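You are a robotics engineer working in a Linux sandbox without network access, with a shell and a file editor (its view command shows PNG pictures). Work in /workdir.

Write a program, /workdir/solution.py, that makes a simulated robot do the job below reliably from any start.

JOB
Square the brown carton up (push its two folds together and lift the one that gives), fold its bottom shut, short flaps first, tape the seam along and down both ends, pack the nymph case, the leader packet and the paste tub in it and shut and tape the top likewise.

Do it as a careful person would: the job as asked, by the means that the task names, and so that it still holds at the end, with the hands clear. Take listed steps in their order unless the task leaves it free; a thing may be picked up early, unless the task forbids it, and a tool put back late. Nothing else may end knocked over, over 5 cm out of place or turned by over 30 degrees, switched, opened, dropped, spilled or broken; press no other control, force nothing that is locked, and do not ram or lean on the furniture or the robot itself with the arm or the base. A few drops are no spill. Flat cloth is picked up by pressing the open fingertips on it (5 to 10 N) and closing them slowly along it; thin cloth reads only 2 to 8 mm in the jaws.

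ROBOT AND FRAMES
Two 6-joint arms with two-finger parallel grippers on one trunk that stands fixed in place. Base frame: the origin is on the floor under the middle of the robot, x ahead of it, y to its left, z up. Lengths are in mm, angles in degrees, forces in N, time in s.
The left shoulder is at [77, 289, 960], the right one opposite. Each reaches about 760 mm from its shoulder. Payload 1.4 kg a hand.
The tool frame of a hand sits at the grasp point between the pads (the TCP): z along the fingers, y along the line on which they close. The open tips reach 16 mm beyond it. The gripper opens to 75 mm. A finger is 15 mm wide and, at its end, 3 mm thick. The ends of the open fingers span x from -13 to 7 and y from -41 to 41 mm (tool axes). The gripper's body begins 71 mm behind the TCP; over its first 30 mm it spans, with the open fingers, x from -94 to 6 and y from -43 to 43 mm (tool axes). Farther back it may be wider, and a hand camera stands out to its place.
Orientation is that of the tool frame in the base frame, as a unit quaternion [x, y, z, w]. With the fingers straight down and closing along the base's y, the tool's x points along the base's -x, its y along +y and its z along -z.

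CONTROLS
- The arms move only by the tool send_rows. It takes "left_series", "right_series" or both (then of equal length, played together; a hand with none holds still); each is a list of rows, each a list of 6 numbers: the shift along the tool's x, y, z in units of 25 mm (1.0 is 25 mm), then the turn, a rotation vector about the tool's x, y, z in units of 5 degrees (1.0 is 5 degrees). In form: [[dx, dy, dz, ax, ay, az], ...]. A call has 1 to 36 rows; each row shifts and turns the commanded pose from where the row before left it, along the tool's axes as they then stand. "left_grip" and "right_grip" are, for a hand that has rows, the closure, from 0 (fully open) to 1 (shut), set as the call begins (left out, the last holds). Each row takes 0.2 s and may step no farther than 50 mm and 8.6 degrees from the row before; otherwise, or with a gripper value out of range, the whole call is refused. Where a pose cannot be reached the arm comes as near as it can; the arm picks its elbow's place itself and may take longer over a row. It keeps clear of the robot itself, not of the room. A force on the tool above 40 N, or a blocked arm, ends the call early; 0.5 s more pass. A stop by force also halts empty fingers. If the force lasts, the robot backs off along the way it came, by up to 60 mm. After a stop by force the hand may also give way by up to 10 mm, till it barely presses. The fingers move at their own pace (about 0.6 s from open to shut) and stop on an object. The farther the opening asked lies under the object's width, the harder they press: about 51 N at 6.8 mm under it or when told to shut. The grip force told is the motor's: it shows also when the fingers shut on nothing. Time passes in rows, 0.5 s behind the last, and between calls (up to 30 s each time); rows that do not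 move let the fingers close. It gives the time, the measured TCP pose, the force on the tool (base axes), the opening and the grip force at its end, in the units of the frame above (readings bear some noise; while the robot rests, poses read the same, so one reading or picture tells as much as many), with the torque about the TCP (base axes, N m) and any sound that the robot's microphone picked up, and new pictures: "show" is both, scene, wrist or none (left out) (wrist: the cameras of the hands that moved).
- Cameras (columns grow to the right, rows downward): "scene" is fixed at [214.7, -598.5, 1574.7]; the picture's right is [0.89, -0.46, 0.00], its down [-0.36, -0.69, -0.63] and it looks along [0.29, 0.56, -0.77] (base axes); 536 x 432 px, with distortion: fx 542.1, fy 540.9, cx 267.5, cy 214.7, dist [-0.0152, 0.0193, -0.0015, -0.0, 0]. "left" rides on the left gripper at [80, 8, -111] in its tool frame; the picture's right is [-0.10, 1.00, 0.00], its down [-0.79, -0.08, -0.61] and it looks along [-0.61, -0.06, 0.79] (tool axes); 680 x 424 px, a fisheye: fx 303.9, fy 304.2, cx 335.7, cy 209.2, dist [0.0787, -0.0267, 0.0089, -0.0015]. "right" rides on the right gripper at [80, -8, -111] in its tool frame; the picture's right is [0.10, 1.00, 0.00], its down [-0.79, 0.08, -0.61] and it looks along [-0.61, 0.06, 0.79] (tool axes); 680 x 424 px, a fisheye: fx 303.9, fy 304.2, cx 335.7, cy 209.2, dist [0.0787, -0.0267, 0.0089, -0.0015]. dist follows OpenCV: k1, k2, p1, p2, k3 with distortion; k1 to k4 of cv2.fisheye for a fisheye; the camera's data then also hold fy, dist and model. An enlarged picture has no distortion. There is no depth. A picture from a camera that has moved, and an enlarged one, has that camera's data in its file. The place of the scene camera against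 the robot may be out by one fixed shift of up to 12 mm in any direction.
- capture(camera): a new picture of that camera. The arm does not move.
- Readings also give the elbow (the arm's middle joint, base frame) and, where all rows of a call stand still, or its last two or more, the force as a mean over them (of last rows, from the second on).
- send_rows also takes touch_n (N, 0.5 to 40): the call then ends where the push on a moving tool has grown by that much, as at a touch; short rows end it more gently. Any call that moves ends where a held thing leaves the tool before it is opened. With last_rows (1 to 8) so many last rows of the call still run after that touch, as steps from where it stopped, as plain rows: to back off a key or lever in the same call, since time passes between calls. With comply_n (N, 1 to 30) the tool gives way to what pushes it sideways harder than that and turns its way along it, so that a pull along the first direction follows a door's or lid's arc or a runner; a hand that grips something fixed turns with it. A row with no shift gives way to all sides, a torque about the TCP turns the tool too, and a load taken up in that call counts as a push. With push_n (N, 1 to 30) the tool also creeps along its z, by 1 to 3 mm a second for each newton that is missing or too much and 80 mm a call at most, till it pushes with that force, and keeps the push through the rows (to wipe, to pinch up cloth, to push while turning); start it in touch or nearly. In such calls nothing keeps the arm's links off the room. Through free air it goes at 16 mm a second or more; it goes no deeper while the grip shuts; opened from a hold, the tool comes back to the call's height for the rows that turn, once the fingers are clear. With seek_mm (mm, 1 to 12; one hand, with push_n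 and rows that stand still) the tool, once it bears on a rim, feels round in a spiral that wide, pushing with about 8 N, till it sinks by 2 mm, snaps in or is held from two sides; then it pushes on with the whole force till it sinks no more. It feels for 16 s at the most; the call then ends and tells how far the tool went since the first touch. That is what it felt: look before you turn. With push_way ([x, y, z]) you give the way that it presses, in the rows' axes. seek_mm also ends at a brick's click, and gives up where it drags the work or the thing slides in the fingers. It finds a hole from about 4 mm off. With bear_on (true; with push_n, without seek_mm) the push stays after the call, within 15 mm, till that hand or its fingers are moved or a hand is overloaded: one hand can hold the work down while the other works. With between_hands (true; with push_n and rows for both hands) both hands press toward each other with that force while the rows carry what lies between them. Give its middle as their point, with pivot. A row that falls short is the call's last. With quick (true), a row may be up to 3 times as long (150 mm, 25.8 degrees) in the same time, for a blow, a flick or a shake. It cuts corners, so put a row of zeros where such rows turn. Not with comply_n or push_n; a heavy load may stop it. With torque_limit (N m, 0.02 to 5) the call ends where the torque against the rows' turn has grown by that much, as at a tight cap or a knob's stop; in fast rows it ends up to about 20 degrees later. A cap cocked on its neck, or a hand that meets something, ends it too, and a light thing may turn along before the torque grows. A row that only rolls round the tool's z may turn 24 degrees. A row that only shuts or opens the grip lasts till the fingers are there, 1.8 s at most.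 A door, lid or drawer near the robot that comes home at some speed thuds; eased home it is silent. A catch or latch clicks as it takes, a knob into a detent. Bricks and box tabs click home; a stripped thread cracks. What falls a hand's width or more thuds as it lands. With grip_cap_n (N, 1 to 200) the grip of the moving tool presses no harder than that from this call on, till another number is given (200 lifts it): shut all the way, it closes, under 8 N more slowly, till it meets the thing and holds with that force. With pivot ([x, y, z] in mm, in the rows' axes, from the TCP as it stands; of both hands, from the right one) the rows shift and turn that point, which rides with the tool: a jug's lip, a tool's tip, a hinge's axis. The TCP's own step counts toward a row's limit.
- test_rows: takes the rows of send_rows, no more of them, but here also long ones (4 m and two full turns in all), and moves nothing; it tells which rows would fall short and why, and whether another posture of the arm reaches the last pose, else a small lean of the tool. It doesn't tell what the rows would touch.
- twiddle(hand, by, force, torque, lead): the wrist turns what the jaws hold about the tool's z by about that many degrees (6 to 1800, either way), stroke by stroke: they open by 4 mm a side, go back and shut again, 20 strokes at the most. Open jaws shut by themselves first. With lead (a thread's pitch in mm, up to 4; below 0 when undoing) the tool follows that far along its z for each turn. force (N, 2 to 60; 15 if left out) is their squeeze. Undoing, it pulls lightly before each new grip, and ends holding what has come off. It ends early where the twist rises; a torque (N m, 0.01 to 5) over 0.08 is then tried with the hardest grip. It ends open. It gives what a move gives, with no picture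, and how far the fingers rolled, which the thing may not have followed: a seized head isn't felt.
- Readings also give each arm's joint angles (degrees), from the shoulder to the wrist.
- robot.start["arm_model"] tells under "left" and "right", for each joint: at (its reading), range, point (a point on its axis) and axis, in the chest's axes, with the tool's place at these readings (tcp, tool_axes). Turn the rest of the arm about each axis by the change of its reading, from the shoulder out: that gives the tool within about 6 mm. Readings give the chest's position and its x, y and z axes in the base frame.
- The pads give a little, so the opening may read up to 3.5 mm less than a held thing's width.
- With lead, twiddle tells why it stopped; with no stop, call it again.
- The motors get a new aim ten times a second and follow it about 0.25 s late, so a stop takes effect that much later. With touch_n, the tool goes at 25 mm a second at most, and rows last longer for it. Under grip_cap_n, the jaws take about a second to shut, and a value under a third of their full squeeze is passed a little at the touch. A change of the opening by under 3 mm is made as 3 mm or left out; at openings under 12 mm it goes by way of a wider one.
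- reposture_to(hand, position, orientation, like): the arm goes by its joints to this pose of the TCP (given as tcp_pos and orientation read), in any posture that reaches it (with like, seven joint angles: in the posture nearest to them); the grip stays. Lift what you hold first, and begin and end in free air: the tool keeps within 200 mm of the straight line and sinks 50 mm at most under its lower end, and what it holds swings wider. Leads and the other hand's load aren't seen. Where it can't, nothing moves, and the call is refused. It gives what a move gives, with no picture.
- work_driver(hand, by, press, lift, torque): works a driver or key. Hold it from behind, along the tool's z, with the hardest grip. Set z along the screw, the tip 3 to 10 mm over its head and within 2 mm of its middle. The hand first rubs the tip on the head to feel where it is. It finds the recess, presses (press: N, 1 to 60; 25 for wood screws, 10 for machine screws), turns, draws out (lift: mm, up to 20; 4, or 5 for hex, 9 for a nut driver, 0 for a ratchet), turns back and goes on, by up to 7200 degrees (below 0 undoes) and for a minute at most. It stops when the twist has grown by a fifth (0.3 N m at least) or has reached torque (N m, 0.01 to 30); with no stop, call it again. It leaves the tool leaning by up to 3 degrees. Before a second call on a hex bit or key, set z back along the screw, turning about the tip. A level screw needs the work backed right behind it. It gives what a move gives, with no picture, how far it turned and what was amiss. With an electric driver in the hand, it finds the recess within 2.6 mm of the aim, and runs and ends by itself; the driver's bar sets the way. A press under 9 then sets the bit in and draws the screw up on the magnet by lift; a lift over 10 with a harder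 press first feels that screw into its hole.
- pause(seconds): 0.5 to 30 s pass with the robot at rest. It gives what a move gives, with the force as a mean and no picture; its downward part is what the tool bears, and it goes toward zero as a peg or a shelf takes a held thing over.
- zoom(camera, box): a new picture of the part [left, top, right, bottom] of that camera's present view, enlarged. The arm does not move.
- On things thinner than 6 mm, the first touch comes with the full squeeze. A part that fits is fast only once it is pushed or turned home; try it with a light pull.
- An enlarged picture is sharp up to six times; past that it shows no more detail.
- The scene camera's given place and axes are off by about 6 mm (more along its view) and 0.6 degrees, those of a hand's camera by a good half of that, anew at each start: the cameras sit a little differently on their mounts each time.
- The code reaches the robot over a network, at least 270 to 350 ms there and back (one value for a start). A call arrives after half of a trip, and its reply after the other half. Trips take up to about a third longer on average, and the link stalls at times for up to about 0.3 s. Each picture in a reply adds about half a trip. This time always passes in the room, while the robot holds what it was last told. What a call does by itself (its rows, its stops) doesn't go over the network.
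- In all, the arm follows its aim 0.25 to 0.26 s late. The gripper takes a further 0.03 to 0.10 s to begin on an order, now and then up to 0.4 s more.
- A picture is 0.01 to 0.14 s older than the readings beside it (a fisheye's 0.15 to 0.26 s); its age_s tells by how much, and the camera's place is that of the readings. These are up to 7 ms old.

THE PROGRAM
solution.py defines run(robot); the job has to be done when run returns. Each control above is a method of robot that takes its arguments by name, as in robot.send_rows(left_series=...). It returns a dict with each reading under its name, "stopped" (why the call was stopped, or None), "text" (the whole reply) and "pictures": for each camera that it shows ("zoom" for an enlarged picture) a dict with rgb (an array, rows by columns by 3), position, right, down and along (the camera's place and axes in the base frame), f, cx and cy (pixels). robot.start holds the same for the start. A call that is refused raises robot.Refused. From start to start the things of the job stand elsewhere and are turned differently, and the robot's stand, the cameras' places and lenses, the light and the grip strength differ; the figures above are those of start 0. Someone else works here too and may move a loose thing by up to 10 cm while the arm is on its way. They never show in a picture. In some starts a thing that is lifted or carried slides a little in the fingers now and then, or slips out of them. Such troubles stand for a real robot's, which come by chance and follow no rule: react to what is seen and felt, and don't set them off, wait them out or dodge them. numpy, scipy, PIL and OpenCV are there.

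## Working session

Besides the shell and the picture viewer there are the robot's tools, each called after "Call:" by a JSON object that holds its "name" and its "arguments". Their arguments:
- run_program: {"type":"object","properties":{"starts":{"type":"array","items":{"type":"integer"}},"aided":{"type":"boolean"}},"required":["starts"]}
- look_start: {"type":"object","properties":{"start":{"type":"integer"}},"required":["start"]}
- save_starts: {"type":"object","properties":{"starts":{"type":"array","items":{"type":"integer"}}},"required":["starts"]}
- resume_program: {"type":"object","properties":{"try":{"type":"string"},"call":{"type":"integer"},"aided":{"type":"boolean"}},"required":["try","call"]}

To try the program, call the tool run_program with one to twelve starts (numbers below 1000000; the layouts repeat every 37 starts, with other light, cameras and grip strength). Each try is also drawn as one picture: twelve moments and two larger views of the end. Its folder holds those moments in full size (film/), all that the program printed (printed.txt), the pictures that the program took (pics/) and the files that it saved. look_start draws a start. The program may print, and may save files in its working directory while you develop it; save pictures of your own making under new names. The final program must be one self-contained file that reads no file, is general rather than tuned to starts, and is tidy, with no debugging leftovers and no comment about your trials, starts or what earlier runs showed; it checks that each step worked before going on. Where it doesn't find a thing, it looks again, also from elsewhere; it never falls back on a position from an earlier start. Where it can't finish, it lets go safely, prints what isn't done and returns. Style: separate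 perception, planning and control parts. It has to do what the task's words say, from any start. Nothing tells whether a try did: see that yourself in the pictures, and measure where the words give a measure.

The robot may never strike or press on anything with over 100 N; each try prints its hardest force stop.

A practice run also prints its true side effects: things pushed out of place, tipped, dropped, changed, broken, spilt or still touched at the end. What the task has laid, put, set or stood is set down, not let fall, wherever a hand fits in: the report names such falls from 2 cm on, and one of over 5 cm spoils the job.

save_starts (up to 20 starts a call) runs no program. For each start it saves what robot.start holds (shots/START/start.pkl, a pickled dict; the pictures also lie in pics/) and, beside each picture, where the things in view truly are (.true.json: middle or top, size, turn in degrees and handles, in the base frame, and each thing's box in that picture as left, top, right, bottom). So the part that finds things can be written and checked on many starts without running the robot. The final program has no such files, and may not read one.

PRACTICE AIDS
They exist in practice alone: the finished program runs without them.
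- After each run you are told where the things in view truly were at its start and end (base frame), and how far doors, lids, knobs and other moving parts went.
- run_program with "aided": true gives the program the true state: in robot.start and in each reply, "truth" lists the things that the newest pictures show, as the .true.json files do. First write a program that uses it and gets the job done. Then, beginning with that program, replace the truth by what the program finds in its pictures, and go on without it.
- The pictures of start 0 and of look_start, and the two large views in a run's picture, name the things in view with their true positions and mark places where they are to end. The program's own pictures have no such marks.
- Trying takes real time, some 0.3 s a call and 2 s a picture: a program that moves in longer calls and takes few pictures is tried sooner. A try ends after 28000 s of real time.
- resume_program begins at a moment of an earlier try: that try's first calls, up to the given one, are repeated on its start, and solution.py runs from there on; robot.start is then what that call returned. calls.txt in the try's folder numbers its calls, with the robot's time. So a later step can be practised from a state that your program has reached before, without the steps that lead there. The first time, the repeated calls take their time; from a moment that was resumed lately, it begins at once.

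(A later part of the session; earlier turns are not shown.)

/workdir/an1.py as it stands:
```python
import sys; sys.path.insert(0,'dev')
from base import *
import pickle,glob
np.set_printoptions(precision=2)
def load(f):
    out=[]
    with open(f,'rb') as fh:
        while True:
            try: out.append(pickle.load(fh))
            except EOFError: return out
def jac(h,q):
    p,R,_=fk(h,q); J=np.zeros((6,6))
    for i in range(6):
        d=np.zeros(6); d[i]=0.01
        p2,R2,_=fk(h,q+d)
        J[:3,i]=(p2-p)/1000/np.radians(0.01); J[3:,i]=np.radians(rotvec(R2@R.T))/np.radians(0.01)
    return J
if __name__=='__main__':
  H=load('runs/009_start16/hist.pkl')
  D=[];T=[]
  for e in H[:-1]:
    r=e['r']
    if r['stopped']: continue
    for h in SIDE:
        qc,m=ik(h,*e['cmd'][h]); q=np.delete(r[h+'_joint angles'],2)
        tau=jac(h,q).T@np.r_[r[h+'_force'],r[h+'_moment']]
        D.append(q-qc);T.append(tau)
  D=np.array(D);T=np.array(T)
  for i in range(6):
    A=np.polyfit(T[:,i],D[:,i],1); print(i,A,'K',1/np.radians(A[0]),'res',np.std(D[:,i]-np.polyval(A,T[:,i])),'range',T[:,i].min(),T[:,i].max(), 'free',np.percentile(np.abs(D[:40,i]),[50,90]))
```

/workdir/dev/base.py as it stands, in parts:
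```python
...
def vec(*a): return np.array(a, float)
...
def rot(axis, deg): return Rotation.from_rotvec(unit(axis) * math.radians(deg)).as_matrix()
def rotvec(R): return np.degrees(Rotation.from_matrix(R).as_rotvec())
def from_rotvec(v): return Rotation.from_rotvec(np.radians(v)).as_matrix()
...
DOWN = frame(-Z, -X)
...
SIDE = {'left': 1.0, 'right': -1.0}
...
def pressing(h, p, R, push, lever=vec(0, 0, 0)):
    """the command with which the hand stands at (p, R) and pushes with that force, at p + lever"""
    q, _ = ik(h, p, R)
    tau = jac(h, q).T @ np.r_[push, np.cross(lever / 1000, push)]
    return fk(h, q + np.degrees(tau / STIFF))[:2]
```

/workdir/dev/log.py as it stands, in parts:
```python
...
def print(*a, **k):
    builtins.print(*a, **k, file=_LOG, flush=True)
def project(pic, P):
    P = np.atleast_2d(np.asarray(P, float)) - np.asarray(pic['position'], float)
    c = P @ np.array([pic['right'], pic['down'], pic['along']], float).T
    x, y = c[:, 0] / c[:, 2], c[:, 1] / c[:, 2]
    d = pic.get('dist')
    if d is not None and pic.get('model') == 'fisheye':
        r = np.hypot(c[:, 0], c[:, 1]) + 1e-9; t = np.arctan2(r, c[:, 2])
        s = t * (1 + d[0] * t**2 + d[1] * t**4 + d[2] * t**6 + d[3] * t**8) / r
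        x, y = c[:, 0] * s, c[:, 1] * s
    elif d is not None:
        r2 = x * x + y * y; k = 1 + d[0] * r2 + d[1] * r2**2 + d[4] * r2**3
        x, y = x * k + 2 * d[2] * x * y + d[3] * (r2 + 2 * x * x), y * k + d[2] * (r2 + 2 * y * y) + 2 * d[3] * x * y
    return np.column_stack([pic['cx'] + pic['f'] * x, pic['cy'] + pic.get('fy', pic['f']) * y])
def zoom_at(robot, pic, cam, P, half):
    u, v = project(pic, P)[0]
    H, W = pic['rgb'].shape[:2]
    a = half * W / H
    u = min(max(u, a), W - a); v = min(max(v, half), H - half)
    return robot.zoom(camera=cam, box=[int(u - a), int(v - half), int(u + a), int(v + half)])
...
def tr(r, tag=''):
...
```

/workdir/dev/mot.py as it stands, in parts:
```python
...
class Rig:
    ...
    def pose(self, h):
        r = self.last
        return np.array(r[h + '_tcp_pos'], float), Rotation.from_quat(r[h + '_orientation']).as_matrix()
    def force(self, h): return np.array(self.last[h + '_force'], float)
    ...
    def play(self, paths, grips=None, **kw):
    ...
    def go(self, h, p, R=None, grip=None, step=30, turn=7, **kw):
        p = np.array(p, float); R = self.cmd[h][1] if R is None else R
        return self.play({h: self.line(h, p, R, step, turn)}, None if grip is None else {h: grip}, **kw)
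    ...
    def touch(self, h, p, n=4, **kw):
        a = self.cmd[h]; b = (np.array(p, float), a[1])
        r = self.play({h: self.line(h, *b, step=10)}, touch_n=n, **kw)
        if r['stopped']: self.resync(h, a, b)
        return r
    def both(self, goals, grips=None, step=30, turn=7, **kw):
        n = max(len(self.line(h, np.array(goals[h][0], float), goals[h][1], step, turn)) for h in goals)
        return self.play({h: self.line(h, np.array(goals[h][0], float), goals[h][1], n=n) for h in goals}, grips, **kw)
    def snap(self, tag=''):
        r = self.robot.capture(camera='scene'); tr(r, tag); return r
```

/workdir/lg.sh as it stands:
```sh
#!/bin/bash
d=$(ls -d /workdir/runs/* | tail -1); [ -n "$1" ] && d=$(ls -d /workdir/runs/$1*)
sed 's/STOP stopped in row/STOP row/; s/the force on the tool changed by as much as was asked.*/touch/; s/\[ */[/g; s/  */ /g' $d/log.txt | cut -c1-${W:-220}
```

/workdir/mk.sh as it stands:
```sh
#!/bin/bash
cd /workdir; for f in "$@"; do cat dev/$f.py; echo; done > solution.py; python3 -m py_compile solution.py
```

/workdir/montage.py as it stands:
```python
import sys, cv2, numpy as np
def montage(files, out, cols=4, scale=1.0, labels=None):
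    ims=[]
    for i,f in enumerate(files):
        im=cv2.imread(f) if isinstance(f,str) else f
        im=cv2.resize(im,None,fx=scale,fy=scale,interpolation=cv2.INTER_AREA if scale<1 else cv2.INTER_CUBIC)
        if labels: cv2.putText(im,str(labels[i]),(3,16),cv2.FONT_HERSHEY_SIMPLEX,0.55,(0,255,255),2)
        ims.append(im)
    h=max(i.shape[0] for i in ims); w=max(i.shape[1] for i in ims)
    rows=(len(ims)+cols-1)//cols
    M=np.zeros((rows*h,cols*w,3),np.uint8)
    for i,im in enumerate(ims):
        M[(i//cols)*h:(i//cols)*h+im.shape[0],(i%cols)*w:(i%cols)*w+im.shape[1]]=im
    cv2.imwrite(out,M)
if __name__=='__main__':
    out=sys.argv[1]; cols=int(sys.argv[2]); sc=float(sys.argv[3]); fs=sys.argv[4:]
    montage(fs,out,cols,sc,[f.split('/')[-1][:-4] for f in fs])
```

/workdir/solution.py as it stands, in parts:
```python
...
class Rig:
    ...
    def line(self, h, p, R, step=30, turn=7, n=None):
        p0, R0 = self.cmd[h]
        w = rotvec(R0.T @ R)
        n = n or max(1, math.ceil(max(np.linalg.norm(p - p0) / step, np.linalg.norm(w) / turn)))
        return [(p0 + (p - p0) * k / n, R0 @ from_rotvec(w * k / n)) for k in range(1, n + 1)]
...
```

Call:
{"name": "run_program", "arguments": {"starts": [20], "aided": true}}

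```text
start 20: the program crashed; ended at 56 s after 33 calls; force stops 0; side effects: none; picture: runs/011_start20/film.png
truly, at the start (base frame, mm): brown carton middle [435.0, 180.0, 732.0], turned -90.0 degrees; nymph case middle [571.0, -183.0, 743.0], turned -118.0 degrees; brown carton inside top [395.0, 180.0, 803.0], turned -90.0 degrees; leader packet middle [448.0, -245.0, 744.0], turned -86.0 degrees; paste tub middle [355.0, -228.0, 746.0], turned 38.0 degrees; spool nut middle [460.0, -555.0, 775.0], turned -90.0 degrees; reel spool middle [460.0, -555.0, 759.0], turned -130.0 degrees; reel frame middle [466.0, -555.0, 754.0], turned -90.0 degrees; scrap tray middle [460.0, -355.0, 741.0], turned -87.0 degrees; brown carton front bottom flap middle [354.0, 180.0, 732.0], turned to 0.0 degrees (shut 90.0, open 0.0); brown carton left bottom flap middle [358.0, 210.0, 738.0], turned to 0.0 degrees (shut 90.0, open 0.0); brown carton back bottom flap middle [354.0, 40.0, 741.0], turned to 0.0 degrees (shut 90.0, open 0.0); brown carton right bottom flap middle [358.0, 10.0, 734.0], turned to -0.0 degrees (shut 90.0, open 0.0); brown carton left wall middle [435.0, 210.0, 738.0], turned to 2.0 degrees (shut 90.0, open 0.0); brown carton back wall middle [435.0, 40.0, 741.0], turned to 178.0 degrees (shut 90.0, open 0.0); brown carton right wall middle [435.0, 10.0, 734.0], turned to 2.0 degrees (shut 90.0, open 0.0)
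truly, at the end (base frame, mm): nymph case middle [571.0, -183.0, 743.0], turned -118.0 degrees; brown carton inside top [398.0, 128.0, 803.0], turned -90.0 degrees; leader packet middle [448.0, -245.0, 744.0], turned -86.0 degrees; paste tub middle [355.0, -228.0, 746.0], turned 38.0 degrees; brown carton left wall middle [438.0, 158.0, 738.0], turned to 2.0 degrees (shut 90.0, open 0.0); brown carton back wall middle [437.0, -13.0, 741.0], turned to 178.0 degrees (shut 90.0, open 0.0); brown carton left bottom flap middle [360.0, 158.0, 738.0], turned to 0.0 degrees (shut 90.0, open 0.0); brown carton left top flap middle [515.0, 157.0, 738.0], turned to 0.0 degrees (shut 90.0, open 0.0); brown carton right bottom flap middle [359.0, -42.0, 734.0], turned to 0.0 degrees (shut 90.0, open 0.0); brown carton back bottom flap middle [355.0, -12.0, 741.0], turned to 0.0 degrees (shut 90.0, open 0.0); brown carton back top flap middle [518.0, -13.0, 741.0], turned to 0.0 degrees (shut 90.0, open 0.0); brown carton front bottom flap middle [356.0, 128.0, 732.0], turned to 0.0 degrees (shut 90.0, open 0.0); brown carton front top flap middle [519.0, 127.0, 732.0], turned to 0.0 degrees (shut 90.0, open 0.0); red tape gun middle [454.0, 415.0, 759.0], turned 0.0 degrees; carton leaflet middle [699.0, 110.0, 863.0], turned -90.0 degrees; scrap tray middle [460.0, -355.0, 741.0], turned -87.0 degrees
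truly, parts that move: brown carton front bottom flap turns from 90 (shut) to 0 (open) degrees: 0 at the start, 0 to 0 on the way, 0 at the end; brown carton left bottom flap turns from 90 (shut) to 0 (open) degrees: 0 at the start, 0 to 0 on the way, 0 at the end; brown carton back bottom flap turns from 90 (shut) to 0 (open) degrees: 0 at the start, 0 to 0 on the way, 0 at the end; brown carton right bottom flap turns from 90 (shut) to 0 (open) degrees: -0 at the start, -0 to -0 on the way, 0 at the end; brown carton left wall turns from 90 (shut) to 0 (open) degrees: 2 at the start, 2 to 2 on the way, 2 at the end; brown carton back wall turns from 90 (shut) to 0 (open) degrees: 178 at the start, 178 to 178 on the way, 178 at the end; brown carton right wall turns from 90 (shut) to 0 (open) degrees: 2 at the start, 2 to 2 on the way, 2 at the end; brown carton left top flap turns from 90 (shut) to 0 (open) degrees: 0 at the start, 0 to 0 on the way, 0 at the end
Traceback (most recent call last):
  File "solution.py", line 203, in run
    g.play({'right':[at('right',arc(b,130)) for b in np.linspace(70,top,8)[1:]]}); g.snap(top)
    ~~~~~~^^^^^^^^^^^^^^^^^^^^^^^^^^^^^^^^^^^^^^^^^^^^^^^^^^^^^^^^^^^^^^^^^^^^^^^
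  File "solution.py", line 130, in play
    r = self.robot.send_rows(**args, **kw)
Refused: row 1 steps farther than a row can; nothing moved
```

```bash
cd /workdir; W=120 ./lg.sh | sed 's/| b l.*| c=/c=/; s/| b l.*//'; python3 montage.py view/z.png 4 0.7 $(ls $(ls -d runs/* | tail -1)/pics/*scene.png | sed -n '5p;7p;9p;11p;12p;14p;17p;18p')
```

```text
 T walls 2.0/2.0/178.0 
 T walls 2.0/2.0/178.0 
#16 t=30 l p=433,250,750 dp=-2,-2,1 dr=-1,1,1 F=-1,-1,-1 w=0 
#16 t=30 r p=432,-91,771 dp=-3,1,0 dr=1,2,0 F=3,0,-1 w=0 
#17 t=32 r p=433,-86,787 dp=-2,1,-2 dr=0,1,1 F=1,0,-1 w=0 
 T 20 walls 2.0/2.0/178.0 
#18 t=34 r p=434,-64,825 dp=-1,0,-2 dr=0,0,1 F=1,-1,-1 w=0 
 T 40 walls 2.0/2.0/178.0 
#19 t=36 r p=435,-18,862 dp=0,1,0 dr=1,0,1 F=-1,0,-1 w=0 
 T 65 walls 2.0/2.0/178.0 
#20 t=38 r p=434,38,877 dp=-1,2,3 dr=1,0,1 F=-4,-2,-1 w=0 
 T 90 walls 2.0/2.0/178.0 
#21 t=41 r p=434,36,877 dp=-1,1,3 dr=1,0,1 F=-4,-2,0 w=0 
 T 90 walls 2.0/2.0/178.0 
#22 t=44 r p=433,-53,846 dp=-2,-2,-2 dr=-1,1,0 F=3,1,0 w=0 
 T back walls 2.0/2.0/178.0 
 T 10s walls 2.0/2.0/178.0 
```

View /workdir/view/z.png

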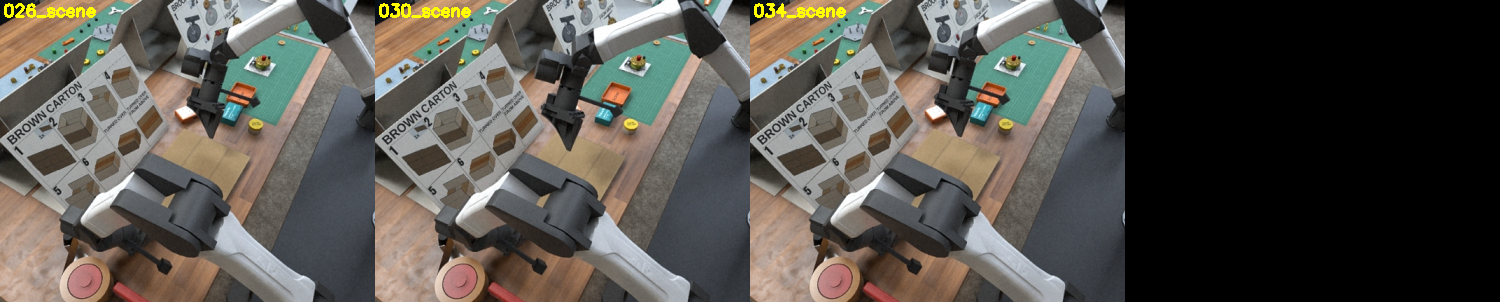

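```bash
cd /workdir; cat > hs.py <<'E'
import sys,glob
from an1 import *
np.set_printoptions(precision=1)
H=load(glob.glob(f'runs/{sys.argv[1]}*')[0]+'/hist.pkl')
a,b=int(sys.argv[2]),int(sys.argv[3])
for i,e in list(enumerate(H,1))[a-1:b]:
    r=e['r']; s=f"#{i} "
    for h in SIDE:
        p=np.array(r[h+'_tcp_pos']);R=Rotation.from_quat(r[h+'_orientation']).as_matrix()
        s+=f"{h[0]} tip={p+16*R[:,2]} F={np.round(r[h+'_force']).astype(int)} "
    print(s.replace('  ',' '))
E
python3 hs.py 010 3 15; echo; python3 hs.py 011 3 16
```

```text
#3 l tip=[433.8 290. 735.5] F=[3 3 0] r tip=[ 435.8 -121.  750.7] F=[1 1 1] 
#4 l tip=[433.7 289.3 735.3] F=[0 0 0] r tip=[ 434.6 -119.8 729.9] F=[-1 0 0] 
#5 l tip=[432.3 243.9 734.8] F=[ 2 1 -1] r tip=[ 434.7 -120.  730. ] F=[-2 0 -1] 
#6 l tip=[433.5 250.5 739. ] F=[ 1 -1 -2] r tip=[ 434.8 -120.  730. ] F=[0 0 0] 
#7 l tip=[432.7 248.4 734.6] F=[4 2 1] r tip=[ 434.8 -120.  729.9] F=[1 1 0] 
#8 l tip=[434.3 249.7 735.1] F=[0 0 1] r tip=[ 431.2 -104.2 733. ] F=[ 1 1 -2] 
#9 l tip=[435.6 250.1 736. ] F=[-2 -1 0] r tip=[ 435.1 -103.4 734.7] F=[-1 -1 0] 
#10 l tip=[432.2 242.1 735.2] F=[-1 1 0] r tip=[435.9 -94.3 739. ] F=[-1 -1 0] 
#11 l tip=[436.1 240.7 736.9] F=[-3 3 1] r tip=[433.6 -93.2 738.6] F=[ 2 -3 -2] 
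#12 l tip=[436. 239.5 737. ] F=[ 3 10 6] r tip=[432.9 -92.5 740.3] F=[-1 -7 0] 
#13 l tip=[435.9 238.4 737.3] F=[-1 9 1] r tip=[431.7 -92.6 743.4] F=[ 0 -8 -2] 
#14 l tip=[435.9 237.8 737.5] F=[-3 11 0] r tip=[432.6 -91.4 750.2] F=[ 1 -12 -2] 
#15 l tip=[435.8 236.3 737.7] F=[-2 16 1] r tip=[433. -90.1 753.9] F=[ -2 -14  1] 

#3 l tip=[434.1 290.1 735.5] F=[3 3 0] r tip=[ 435.4 -121.4 751. ] F=[1 1 1] 
#4 l tip=[433.9 289.7 735.4] F=[0 0 1] r tip=[ 433.3 -120.  729.9] F=[ 2 -1 1] 
#5 l tip=[432.9 245.1 734.8] F=[2 1 0] r tip=[ 433.3 -119.9 730. ] F=[ 1 -1 0] 
#6 l tip=[433.9 251.4 738.8] F=[ 0 -1 -1] r tip=[ 433.3 -119.9 730. ] F=[ 2 -1 1] 
#7 l tip=[433. 249.4 734.7] F=[4 1 0] r tip=[ 433.2 -120.  729.9] F=[1 0 0] 
#8 l tip=[434.1 251.3 735.1] F=[-1 0 0] r tip=[ 429.4 -103.2 733. ] F=[ 1 1 -2] 
#9 l tip=[435. 251.6 735.6] F=[-2 0 0] r tip=[ 437.3 -101.8 736.5] F=[-2 -1 1] 
#10 l tip=[434.2 243. 736.8] F=[0 1 0] r tip=[432.8 -93.2 738.1] F=[-1 -1 0] 
#11 l tip=[434. 242.1 736.7] F=[2 4 1] r tip=[434.8 -92.1 739.6] F=[-3 -4 0] 
#12 l tip=[435.5 240.8 737.1] F=[-3 6 0] r tip=[432.4 -91.1 739.3] F=[-1 -6 0] 
#13 l tip=[436. 221.9 748.6] F=[1 1 0] r tip=[431.4 -74.3 755.5] F=[ 3 0 -2] 
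#14 l tip=[433.9 215.6 752.5] F=[-2 1 -1] r tip=[433.3 -68.7 765.5] F=[ 1 -1 -2] 
#15 l tip=[435.8 215.3 753.8] F=[-3 0 0] r tip=[434.1 -68. 777.9] F=[ 0 0 -1] 
#16 l tip=[432.7 240. 736.9] F=[-1 -1 -1] r tip=[431.2 -81.5 757.8] F=[ 3 0 -1] 
```

```bash
cd /workdir; cat > dev/sq.py <<'E'
def square_exp(g, c, upto=(20,40,65,90), zr=3):
    RR={'left':rot(X,-35)@DOWN,'right':rot(X,35)@DOWN}
    def at(h,tip): return tip-16*RR[h][:,2],RR[h]
    def tipof(h): p,R=g.pose(h); return p+16*R[:,2]
    g.quiet=True
    g.both({'left':at('left',c+vec(0,110,100)),'right':at('right',c+vec(0,-300,100))},{'left':1,'right':1})
    g.both({'left':at('left',c+vec(0,110,25)),'right':at('right',c+vec(0,-300,20))})
    zt={}
    for h in SIDE:
        g.touch(h,g.cmd[h][0]-vec(0,0,40),3); zt[h]=tipof(h)[2]
    g.go('left',*at('left',vec(c[0],c[1]+60,zt['left']+1)),step=8)
    g.go('right',*at('right',vec(c[0],c[1]-295,zt['right']+zr+3)),step=8)
    g.go('right',g.cmd['right'][0]+vec(0,3,zt['right']+zr-tipof('right')[2]),step=8)
    g.touch('right',g.cmd['right'][0]+vec(0,40,0),3)
    tip={h:tipof(h) for h in SIDE}; print(zt,tip)
    for k,(F,lift) in enumerate([(5,0),(10,0),(12,6),(15,12),(15,24)]):
        want={h:at(h,tip[h]+vec(0,0,lift if h=='right' else 0)) for h in SIDE}
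        r=g.both({h:pressing(h,*want[h],vec(0,-SIDE[h]*F,-2 if h=='left' else 0),16*RR[h][:,2]) for h in SIDE},step=4,turn=2)
        print(F,lift,tipof('left'),tipof('right'),g.force('left'),g.force('right'))
    g.quiet=False
    g.snap()
    B=vec(c[0],tip['right'][1]+143,zt['right']+1)
    def arc(a,rad): return B+vec(0,-rad*math.cos(math.radians(a)),rad*math.sin(math.radians(a)))
    g.both({'left':pressing('left',*at('left',tip['left']),vec(0,-3,-2)),'right':at('right',arc(12,130))},step=4,turn=2)
    prev=12
    for a in upto:
        g.play({'right':[at('right',arc(b,130)) for b in np.linspace(prev,a,6)[1:]]}); prev=a
        g.snap(a)
    return arc,at
E
cat > dev/x.py <<'E'
def run(robot):
    g=Rig(robot)
    arc,at=square_exp(g,vec(435,180,730),(30,55))
    for top in (90,110,125,140):
        g.play({'right':[at('right',arc(b,130)) for b in np.linspace(50,top,12)[1:]]}); g.snap(top)
        g.play({'right':[at('right',arc(b,130)) for b in np.linspace(top,50,12)[1:]]}); g.snap('back')
        robot.pause(seconds=10); g.snap('10s')
E
./mk.sh base log mot sq x
```

```text
(no output)
```

Call:
{"name": "run_program", "arguments": {"starts": [20], "aided": true}}

```text
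start 20: the program ran to its end; ended at 103 s after 43 calls; force stops 1, the hardest at 50 N; side effects: none; picture: runs/012_start20/film.png
truly, at the start (base frame, mm): brown carton middle [435.0, 180.0, 732.0], turned -90.0 degrees; nymph case middle [571.0, -183.0, 743.0], turned -118.0 degrees; brown carton inside top [395.0, 180.0, 803.0], turned -90.0 degrees; leader packet middle [448.0, -245.0, 744.0], turned -86.0 degrees; paste tub middle [355.0, -228.0, 746.0], turned 38.0 degrees; spool nut middle [460.0, -555.0, 775.0], turned -90.0 degrees; reel spool middle [460.0, -555.0, 759.0], turned -130.0 degrees; reel frame middle [466.0, -555.0, 754.0], turned -90.0 degrees; scrap tray middle [460.0, -355.0, 741.0], turned -87.0 degrees; brown carton front bottom flap middle [354.0, 180.0, 732.0], turned to 0.0 degrees (shut 90.0, open 0.0); brown carton left bottom flap middle [358.0, 210.0, 738.0], turned to 0.0 degrees (shut 90.0, open 0.0); brown carton back bottom flap middle [354.0, 40.0, 741.0], turned to 0.0 degrees (shut 90.0, open 0.0); brown carton right bottom flap middle [358.0, 10.0, 734.0], turned to -0.0 degrees (shut 90.0, open 0.0); brown carton left wall middle [435.0, 210.0, 738.0], turned to 2.0 degrees (shut 90.0, open 0.0); brown carton back wall middle [435.0, 40.0, 741.0], turned to 178.0 degrees (shut 90.0, open 0.0); brown carton right wall middle [435.0, 10.0, 734.0], turned to 2.0 degrees (shut 90.0, open 0.0)
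truly, at the end (base frame, mm): nymph case middle [571.0, -183.0, 743.0], turned -118.0 degrees; brown carton inside top [378.0, 136.0, 803.0], turned -95.0 degrees; leader packet middle [448.0, -245.0, 744.0], turned -86.0 degrees; paste tub middle [355.0, -228.0, 746.0], turned 38.0 degrees; brown carton left wall middle [426.0, 231.0, 804.0], turned to 87.2 degrees (shut 90.0, open 0.0); brown carton left top flap middle [503.0, 223.0, 804.0], turned to 1.3 degrees (shut 90.0, open 0.0); brown carton left bottom flap middle [349.0, 238.0, 804.0], turned to 0.0 degrees (shut 90.0, open 0.0); brown carton right wall middle [408.0, 28.0, 804.0], turned to 87.2 degrees (shut 90.0, open 0.0); brown carton right top flap middle [485.0, 21.0, 803.0], turned to -0.0 degrees (shut 90.0, open 0.0); brown carton front top flap middle [498.0, 126.0, 732.0], turned to 0.4 degrees (shut 90.0, open 0.0); brown carton front bottom flap middle [336.0, 140.0, 732.0], turned to 0.6 degrees (shut 90.0, open 0.0); red tape gun middle [454.0, 415.0, 759.0], turned 0.0 degrees; brown carton right bottom flap middle [331.0, 35.0, 803.0], turned to -0.0 degrees (shut 90.0, open 0.0); brown carton back wall middle [417.0, 126.0, 875.0], turned to 92.8 degrees (shut 90.0, open 0.0); brown carton back top flap middle [498.0, 119.0, 876.0], turned to -1.0 degrees (shut 90.0, open 0.0); brown carton back bottom flap middle [336.0, 133.0, 875.0], turned to 0.0 degrees (shut 90.0, open 0.0)
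truly, parts that move: brown carton front bottom flap turns from 90 (shut) to 0 (open) degrees: 0 at the start, 0 to 0.6 on the way, 0.6 at the end; brown carton left bottom flap turns from 90 (shut) to 0 (open) degrees: 0 at the start, 0 to 0 on the way, 0 at the end; brown carton back bottom flap turns from 90 (shut) to 0 (open) degrees: 0 at the start, 0 to 0 on the way, 0 at the end; brown carton right bottom flap turns from 90 (shut) to 0 (open) degrees: -0 at the start, -0 to -0 on the way, -0 at the end; brown carton left wall turns from 90 (shut) to 0 (open) degrees: 2 at the start, 2 to 135 on the way, 87.2 at the end; brown carton back wall turns from 90 (shut) to 0 (open) degrees: 178 at the start, 45 to 178 on the way, 92.8 at the end; brown carton right wall turns from 90 (shut) to 0 (open) degrees: 2 at the start, 2 to 135 on the way, 87.2 at the end; brown carton left top flap turns from 90 (shut) to 0 (open) degrees: 0 at the start, 0 to 4.7 on the way, 1.3 at the end
```

```bash
cd /workdir; W=150 ./lg.sh | sed 's/| b l.*| c=/c=/; s/| b l.*//'; python3 montage.py view/z.png 4 0.7 $(ls $(ls -d runs/* | tail -1)/pics/*scene.png | sed -n '3p;5p;7p;8p;10p;11p;14p;16p')
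```

```text
{'left': np.float64(735.5203608709007), 'right': np.float64(729.9388813004098)} {'left': array([434.6, 244.7, 735. ]), 'right': array([433.9, -93.8, 7
5 0 [433. 245.1 734.4] [426.6 -90.7 735.3] [0.8 2.4 1.4] [2.5 -2.2 -1.2]
10 0 [434.9 243.8 735. ] [427.2 -88.6 737.2] [0.4 5.7 1.3] [-1.8 -6.9 -0.4]
12 6 [434.8 243.4 735.2] [425.9 -88.1 741.5] [-0.6 7.6 2.1] [0.1 -7.6 -2.2]
15 12 [434.8 242.4 735.4] [424.1 -86.6 748.5] [-2.5 10.1 2. ] [1.5 -9.7 -2.1]
15 24 [435. 242.2 735.4] [425.1 -85.4 762.2] [-2.5 10.1 1.2] [0.9 -9.9 -1.5]
 T walls 10.9/10.9/169.1 
#14 t=26 l p=436,255,748 dp=1,6,-1 dr=1,0,0 F=-1,2,2 w=0 
#14 t=26 r p=429,-96,768 dp=-6,-8,-3 dr=-3,0,1 F=-2,-5,1 w=0 
#15 t=28 r p=429,-90,797 dp=-6,-17,-12 dr=-5,0,2 F=0,-10,0 w=0 
 T 30 walls 8.6/8.6/171.4 
#16 t=30 r p=429,-53,844 dp=-6,-18,-7 dr=-5,0,1 F=0,-13,10 w=0 
 T 55 walls 44.3/44.2/135.8 
#17 t=33 r p=430,47,886 dp=-5,7,12 dr=3,0,1 F=-2,-2,8 w=0 
 T 90 walls 93.1/93.1/86.9 
#18 t=37 r p=428,-45,851 dp=-7,-2,7 dr=0,2,0 F=1,-8,11 w=0 
 T back walls 48.8/48.8/131.2 
 T 10s walls 48.3/48.3/131.7 
#19 t=52 r p=424,85,869 dp=-11,1,3 dr=0,1,2 F=-5,-5,2 w=0 
 T 110 walls 127.4/127.4/52.6 
#20 t=55 r p=430,-44,840 dp=-5,0,-3 dr=-1,1,0 F=4,2,0 w=0 
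 T back walls 69.2/69.2/110.8 
 T 10s walls 69.2/69.2/110.8 
#21 t=70 r p=422,90,851 dp=-13,-24,0 dr=-5,3,1 F=-2,-20,15 w=0 
 T 125 walls 135.0/135.0/45.0 
#22 t=73 r p=429,-44,840 dp=-6,-1,-4 dr=-2,1,0 F=3,1,-1 w=0 
 T back walls 82.0/82.0/98.0 
 T 10s walls 82.0/82.0/98.0 
#23 t=88 r p=423,92,854 dp=-12,-48,26 dr=-5,4,1 F=5,-3,9 w=0 STOP row 11 (right hand): the force on the tool passed its limit at 50 N (the readings ar
 T 140 walls 135.0/135.0/45.0 
#24 t=92 r p=426,-86,880 dp=-9,-43,36 dr=-6,5,1 F=4,0,0 w=0 
 T back walls 87.2/87.2/92.8 
 T 10s walls 87.2/87.2/92.8 
```

View /workdir/view/z.png

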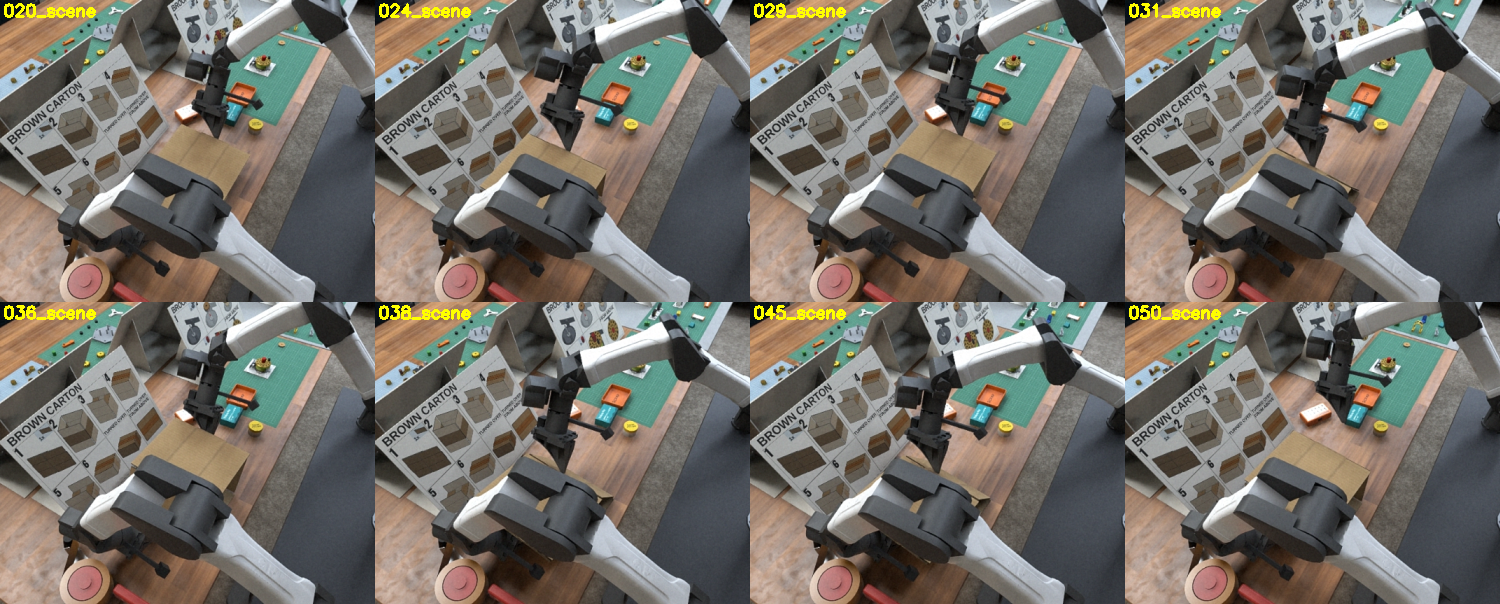

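```bash
cd /workdir
cat > ortho.py <<'E'
import sys,json; sys.path.insert(0,'dev')
from base import *
src=open('dev/log.py').read(); exec(src[src.index('def project'):src.index('def zoom_at')])
def loadpic(f):
    p=json.load(open(f[:-4]+'.json')); p['rgb']=cv2.imread(f)[:,:,::-1].copy(); return p
def ortho(p,x0,x1,y0,y1,z,s=3,grid=20):
    xs=np.arange(x0,x1,1/s); ys=np.arange(y1,y0,-1/s)
    G=np.stack(np.broadcast_arrays(xs[None,:],ys[:,None],z),-1).reshape(-1,3)
    uv=project(p,G).reshape(len(ys),len(xs),2).astype(np.float32)
    im=cv2.remap(p['rgb'][:,:,::-1].copy(),uv[...,0],uv[...,1],cv2.INTER_LINEAR)
    for x in range(int(np.ceil(x0/grid))*grid,x1,grid):
        u=int((x-x0)*s); cv2.line(im,(u,0),(u,10),(0,255,255),1); cv2.putText(im,str(x),(u-12,22),0,0.4,(0,255,255),1)
        for y in range(int(np.ceil(y0/grid))*grid,y1,grid): cv2.circle(im,(u,int((y1-y)*s)),1,(0,255,255),-1)
    for y in range(int(np.ceil(y0/grid))*grid,y1,grid): cv2.putText(im,str(y),(2,int((y1-y)*s)+4),0,0.4,(0,255,255),1)
    return im
E
python3 - <<'E'
from ortho import *
a=ortho(loadpic('runs/003_start2/pics/005_zoom.png'),280,640,290,450,784,4)
b=ortho(loadpic('runs/005_start2/pics/012_zoom.png'),280,640,290,450,784,4)
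cv2.imwrite('view/z.png',np.vstack([a,b]))
E
```

```text
(no output)
```

View /workdir/view/z.png

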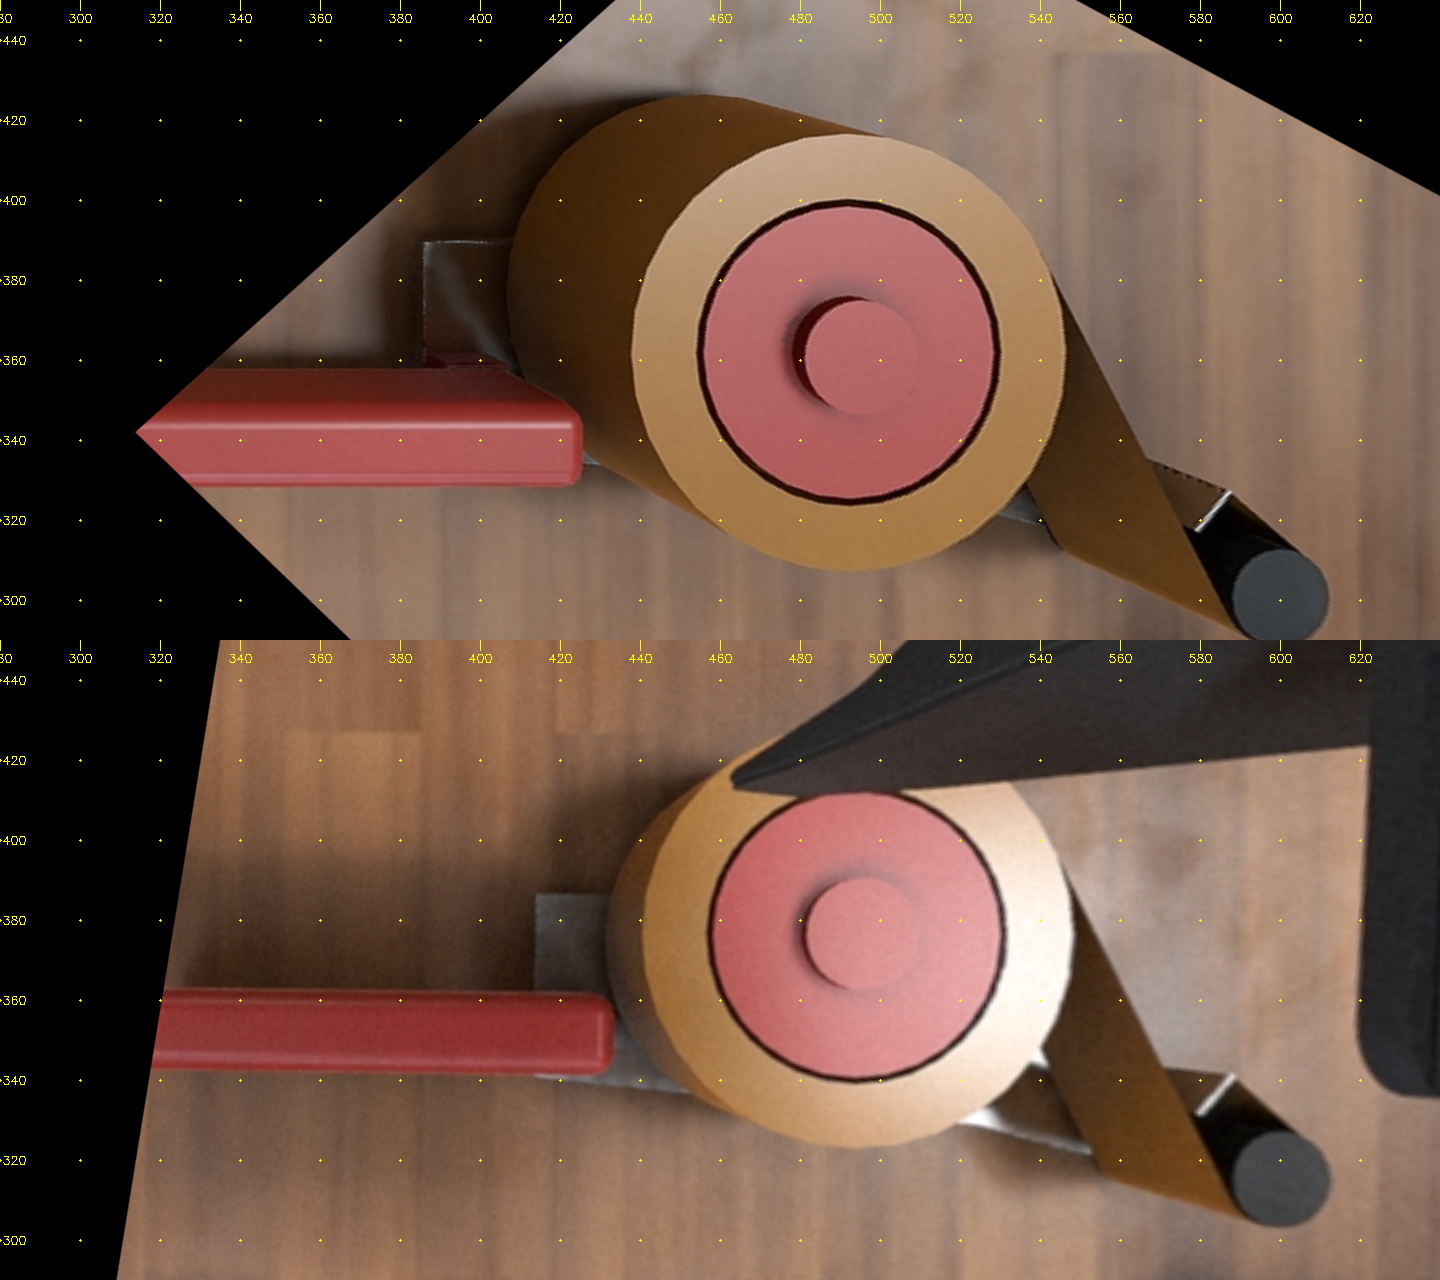

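```bash
cd /workdir
cat > dev/x.py <<'E'
def run(robot):
    g=Rig(robot)
    g.both({'left':(g.cmd['left'][0]+vec(0,20,130),g.cmd['left'][1]),'right':(g.cmd['right'][0]+vec(0,0,60),g.cmd['right'][1])})
    RG=rot(Y,-30)@DOWN
    RR=rot(X,35)@DOWN
    g.both({'left':(vec(390,398,830),RG),'right':(vec(410,60,920),RR)},{'left':0.3})
    def settle(h,p,R,n=2):
        for i in range(n):
            q,S=g.pose(h); c,C=g.cmd[h]
            g.go(h,c+(p-q)*0.8,from_rotvec(0.8*rotvec(R@S.T))@C)
    g.go('left',vec(390,398,800),RG,show='wrist')
    g.go('left',vec(390,398,756),RG,step=15); settle('left',vec(390,398,756),RG,1)
    g.go('left',g.cmd['left'][0],grip=1); g.go('left',g.cmd['left'][0],show='wrist')
    P0,R0=g.pose('left')
    roller=R0.T@(vec(595.5,364.5,759)-P0); G=R0.T
    print(roller)
    g.go('left',g.cmd['left'][0]+vec(0,0,50),step=8)
    r=robot.pause(seconds=1); print(r['left_mean force'],r['left_moment'])
    r=robot.capture(camera='left'); tr(r)
    g.touch('right',vec(410,60,860),6)
    def gun(pos,yaw):
        R=rot(Z,yaw)@G.T
        return pos-R@roller,R
    # wall: point and directions
    w0=vec(426,233,815); n=rot(Z,-5)@Y; t=rot(Z,-5)@-X
    g.go('left',*gun(w0-t*110+n*50,-50),step=15,turn=4,show='both'); tr(g.last)
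    g.touch('left',gun(w0-t*110-n*10,-50)[0],4,show='wrist'); print(g.last['text'][-300:])
    for k in range(4):
        g.go('left',g.cmd['left'][0]+t*35-n*(8 if k==0 else 0),step=7,show='both'); tr(g.last); print(g.last['text'][-150:])
E
./mk.sh base log mot x
```

```text
(no output)
```

Call:
{"name": "resume_program", "arguments": {"try": "012_start20", "call": 43, "aided": true}}

```text
start 20: the program ran to its end; ended at 137 s after 17 calls; force stops 1, the hardest at 50 N; side effects: swap gun is still touched; picture: runs/013_start20/film.png
truly, at the start (base frame, mm): brown carton middle [435.0, 180.0, 732.0], turned -90.0 degrees; nymph case middle [571.0, -183.0, 743.0], turned -118.0 degrees; brown carton inside top [395.0, 180.0, 803.0], turned -90.0 degrees; leader packet middle [448.0, -245.0, 744.0], turned -86.0 degrees; paste tub middle [355.0, -228.0, 746.0], turned 38.0 degrees; spool nut middle [460.0, -555.0, 775.0], turned -90.0 degrees; reel spool middle [460.0, -555.0, 759.0], turned -130.0 degrees; reel frame middle [466.0, -555.0, 754.0], turned -90.0 degrees; scrap tray middle [460.0, -355.0, 741.0], turned -87.0 degrees; brown carton front bottom flap middle [354.0, 180.0, 732.0], turned to 0.0 degrees (shut 90.0, open 0.0); brown carton left bottom flap middle [358.0, 210.0, 738.0], turned to 0.0 degrees (shut 90.0, open 0.0); brown carton back bottom flap middle [354.0, 40.0, 741.0], turned to 0.0 degrees (shut 90.0, open 0.0); brown carton right bottom flap middle [358.0, 10.0, 734.0], turned to -0.0 degrees (shut 90.0, open 0.0); brown carton left wall middle [435.0, 210.0, 738.0], turned to 2.0 degrees (shut 90.0, open 0.0); brown carton back wall middle [435.0, 40.0, 741.0], turned to 178.0 degrees (shut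 90.0, open 0.0); brown carton right wall middle [435.0, 10.0, 734.0], turned to 2.0 degrees (shut 90.0, open 0.0)
truly, at the end (base frame, mm): brown carton middle [412.0, 110.0, 732.0], turned -101.0 degrees; nymph case middle [571.0, -183.0, 743.0], turned -118.0 degrees; leader packet middle [448.0, -245.0, 744.0], turned -86.0 degrees; paste tub middle [355.0, -228.0, 746.0], turned 38.0 degrees; brown carton back wall middle [406.0, 77.0, 871.0], turned to 103.7 degrees (shut 90.0, open 0.0); brown carton back top flap middle [486.0, 62.0, 872.0], turned to -1.0 degrees (shut 90.0, open 0.0); red tape gun middle [323.0, 365.0, 798.0], turned -49.0 degrees; brown carton back bottom flap middle [326.0, 93.0, 871.0], turned to 0.0 degrees (shut 90.0, open 0.0); brown carton right wall middle [390.0, -6.0, 801.0], turned to 76.3 degrees (shut 90.0, open 0.0); brown carton right top flap middle [466.0, -21.0, 801.0], turned to -0.0 degrees (shut 90.0, open 0.0); brown carton right bottom flap middle [314.0, 8.0, 801.0], turned to -0.0 degrees (shut 90.0, open 0.0); brown carton left wall middle [429.0, 193.0, 802.0], turned to 76.3 degrees (shut 90.0, open 0.0); brown carton left top flap middle [505.0, 178.0, 802.0], turned to 1.3 degrees (shut 90.0, open 0.0); brown carton left bottom flap middle [353.0, 208.0, 802.0], turned to 0.0 degrees (shut 90.0, open 0.0); brown carton front bottom flap middle [333.0, 125.0, 732.0], turned to 0.6 degrees (shut 90.0, open 0.0); carton leaflet middle [699.0, 110.0, 863.0], turned -90.0 degrees
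truly, parts that move: brown carton front bottom flap turns from 90 (shut) to 0 (open) degrees: 0 at the start, 0 to 0.6 on the way, 0.6 at the end; brown carton left bottom flap turns from 90 (shut) to 0 (open) degrees: 0 at the start, 0 to 0 on the way, 0 at the end; brown carton back bottom flap turns from 90 (shut) to 0 (open) degrees: 0 at the start, 0 to 0 on the way, 0 at the end; brown carton right bottom flap turns from 90 (shut) to 0 (open) degrees: -0 at the start, -0 to -0 on the way, -0 at the end; brown carton left wall turns from 90 (shut) to 0 (open) degrees: 2 at the start, 2 to 135 on the way, 76.3 at the end; brown carton back wall turns from 90 (shut) to 0 (open) degrees: 178 at the start, 45 to 178 on the way, 103.7 at the end; brown carton right wall turns from 90 (shut) to 0 (open) degrees: 2 at the start, 2 to 135 on the way, 76.3 at the end; brown carton left top flap turns from 90 (shut) to 0 (open) degrees: 0 at the start, 0 to 4.7 on the way, 1.3 at the end
```

```bash
cd /workdir; W=150 ./lg.sh | grep -v '^chest\|^right_\|joints allow' | sed 's/| b l.*| c=/c=/; s/| b l.*| gun/gun/'; python3 montage.py view/z.png 3 0.9 $(ls $(ls -d runs/* | tail -1)/pics/*left.png | tail -9)
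```

```text
#1 t=105 l p=439,278,873 dp=4,-3,-4 dr=0,0,1 F=1,-1,-1 w=0 
#1 t=105 r p=429,-87,938 dp=3,0,-3 dr=0,-1,0 F=0,0,-1 w=0 
#2 t=107 l p=383,390,827 dp=-7,-8,-3 dr=-2,2,0 F=2,0,-2 w=53 
#2 t=107 r p=406,59,924 dp=-4,-1,4 dr=1,0,1 F=-2,-1,0 w=0 
#3 t=108 l p=385,394,801 dp=-5,-4,1 dr=-1,2,0 F=0,0,0 w=53 
#4 t=110 l p=387,394,756 dp=-3,-4,0 dr=-1,1,0 F=-1,0,1 w=53 
#5 t=111 l p=391,398,756 dp=-1,-4,0 dr=-1,1,1 F=0,-1,2 w=53 
#6 t=112 l p=391,398,756 dp=-1,-3,0 dr=0,1,0 F=-2,0,4 w=22 
#7 t=113 l p=391,398,756 dp=-1,-3,0 dr=-1,1,0 F=-2,0,3 w=22 
[-177.8 -34. 100.4]
#8 t=116 l p=382,396,799 dp=-11,-5,-7 dr=-1,3,1 F=1,0,-6 w=22 
[0.84, -0.18, -5.86] [-0.09, 0.31, 0.04]
 T walls 87.2/87.2/92.8 c=[417, 133, 732] y-95 t0 | gun=[442, 414, 797] y0 t4
#9 t=121 r p=409,64,893 dp=-1,4,33 dr=2,0,1 F=-1,-1,0 w=0 STOP row 5 (right hand): touch
#10 t=124 l p=417,451,800 dp=-17,0,-12 dr=1,5,2 F=-2,-1,-3 w=22 
 T walls 87.2/87.2/92.8 c=[417, 133, 732] y-95 t0 | gun=[470, 418, 790] y-48 t7
#11 t=128 l p=408,389,798 dp=-21,-2,-15 dr=0,6,1 F=3,2,-5 w=22 
 angles: [33.8, 43.1, 0.0, 73.4, 41.2, 60.6, 39.1]
stops so far: 1, the hardest at 50 N
#12 t=130 l p=373,382,801 dp=-21,-4,-11 dr=0,6,2 F=2,1,-4 w=22 
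 T walls 77.4/77.4/102.6 c=[414, 113, 732] y-102 t0 | gun=[426, 349, 792] y-49 t7
-200.0]
stops so far: 1, the hardest at 50 N
#13 t=132 l p=338,387,803 dp=-20,-2,-9 dr=0,6,2 F=2,2,-4 w=22 
 T walls 77.0/77.0/103.0 c=[413, 112, 732] y-102 t0 | gun=[391, 355, 793] y-49 t7

stops so far: 1, the hardest at 50 N
#14 t=135 l p=306,392,805 dp=-18,-1,-7 dr=1,6,2 F=3,0,-5 w=22 
 T walls 76.9/76.9/103.1 c=[413, 112, 732] y-102 t0 | gun=[358, 360, 796] y-49 t7
-210.0]
stops so far: 1, the hardest at 50 N
#15 t=137 l p=271,396,807 dp=-18,0,-5 dr=1,5,2 F=2,1,-5 w=22 
 T walls 76.3/76.3/103.7 c=[412, 110, 732] y-101 t0 | gun=[323, 365, 798] y-49 t8
-200.0]
stops so far: 1, the hardest at 50 N
```

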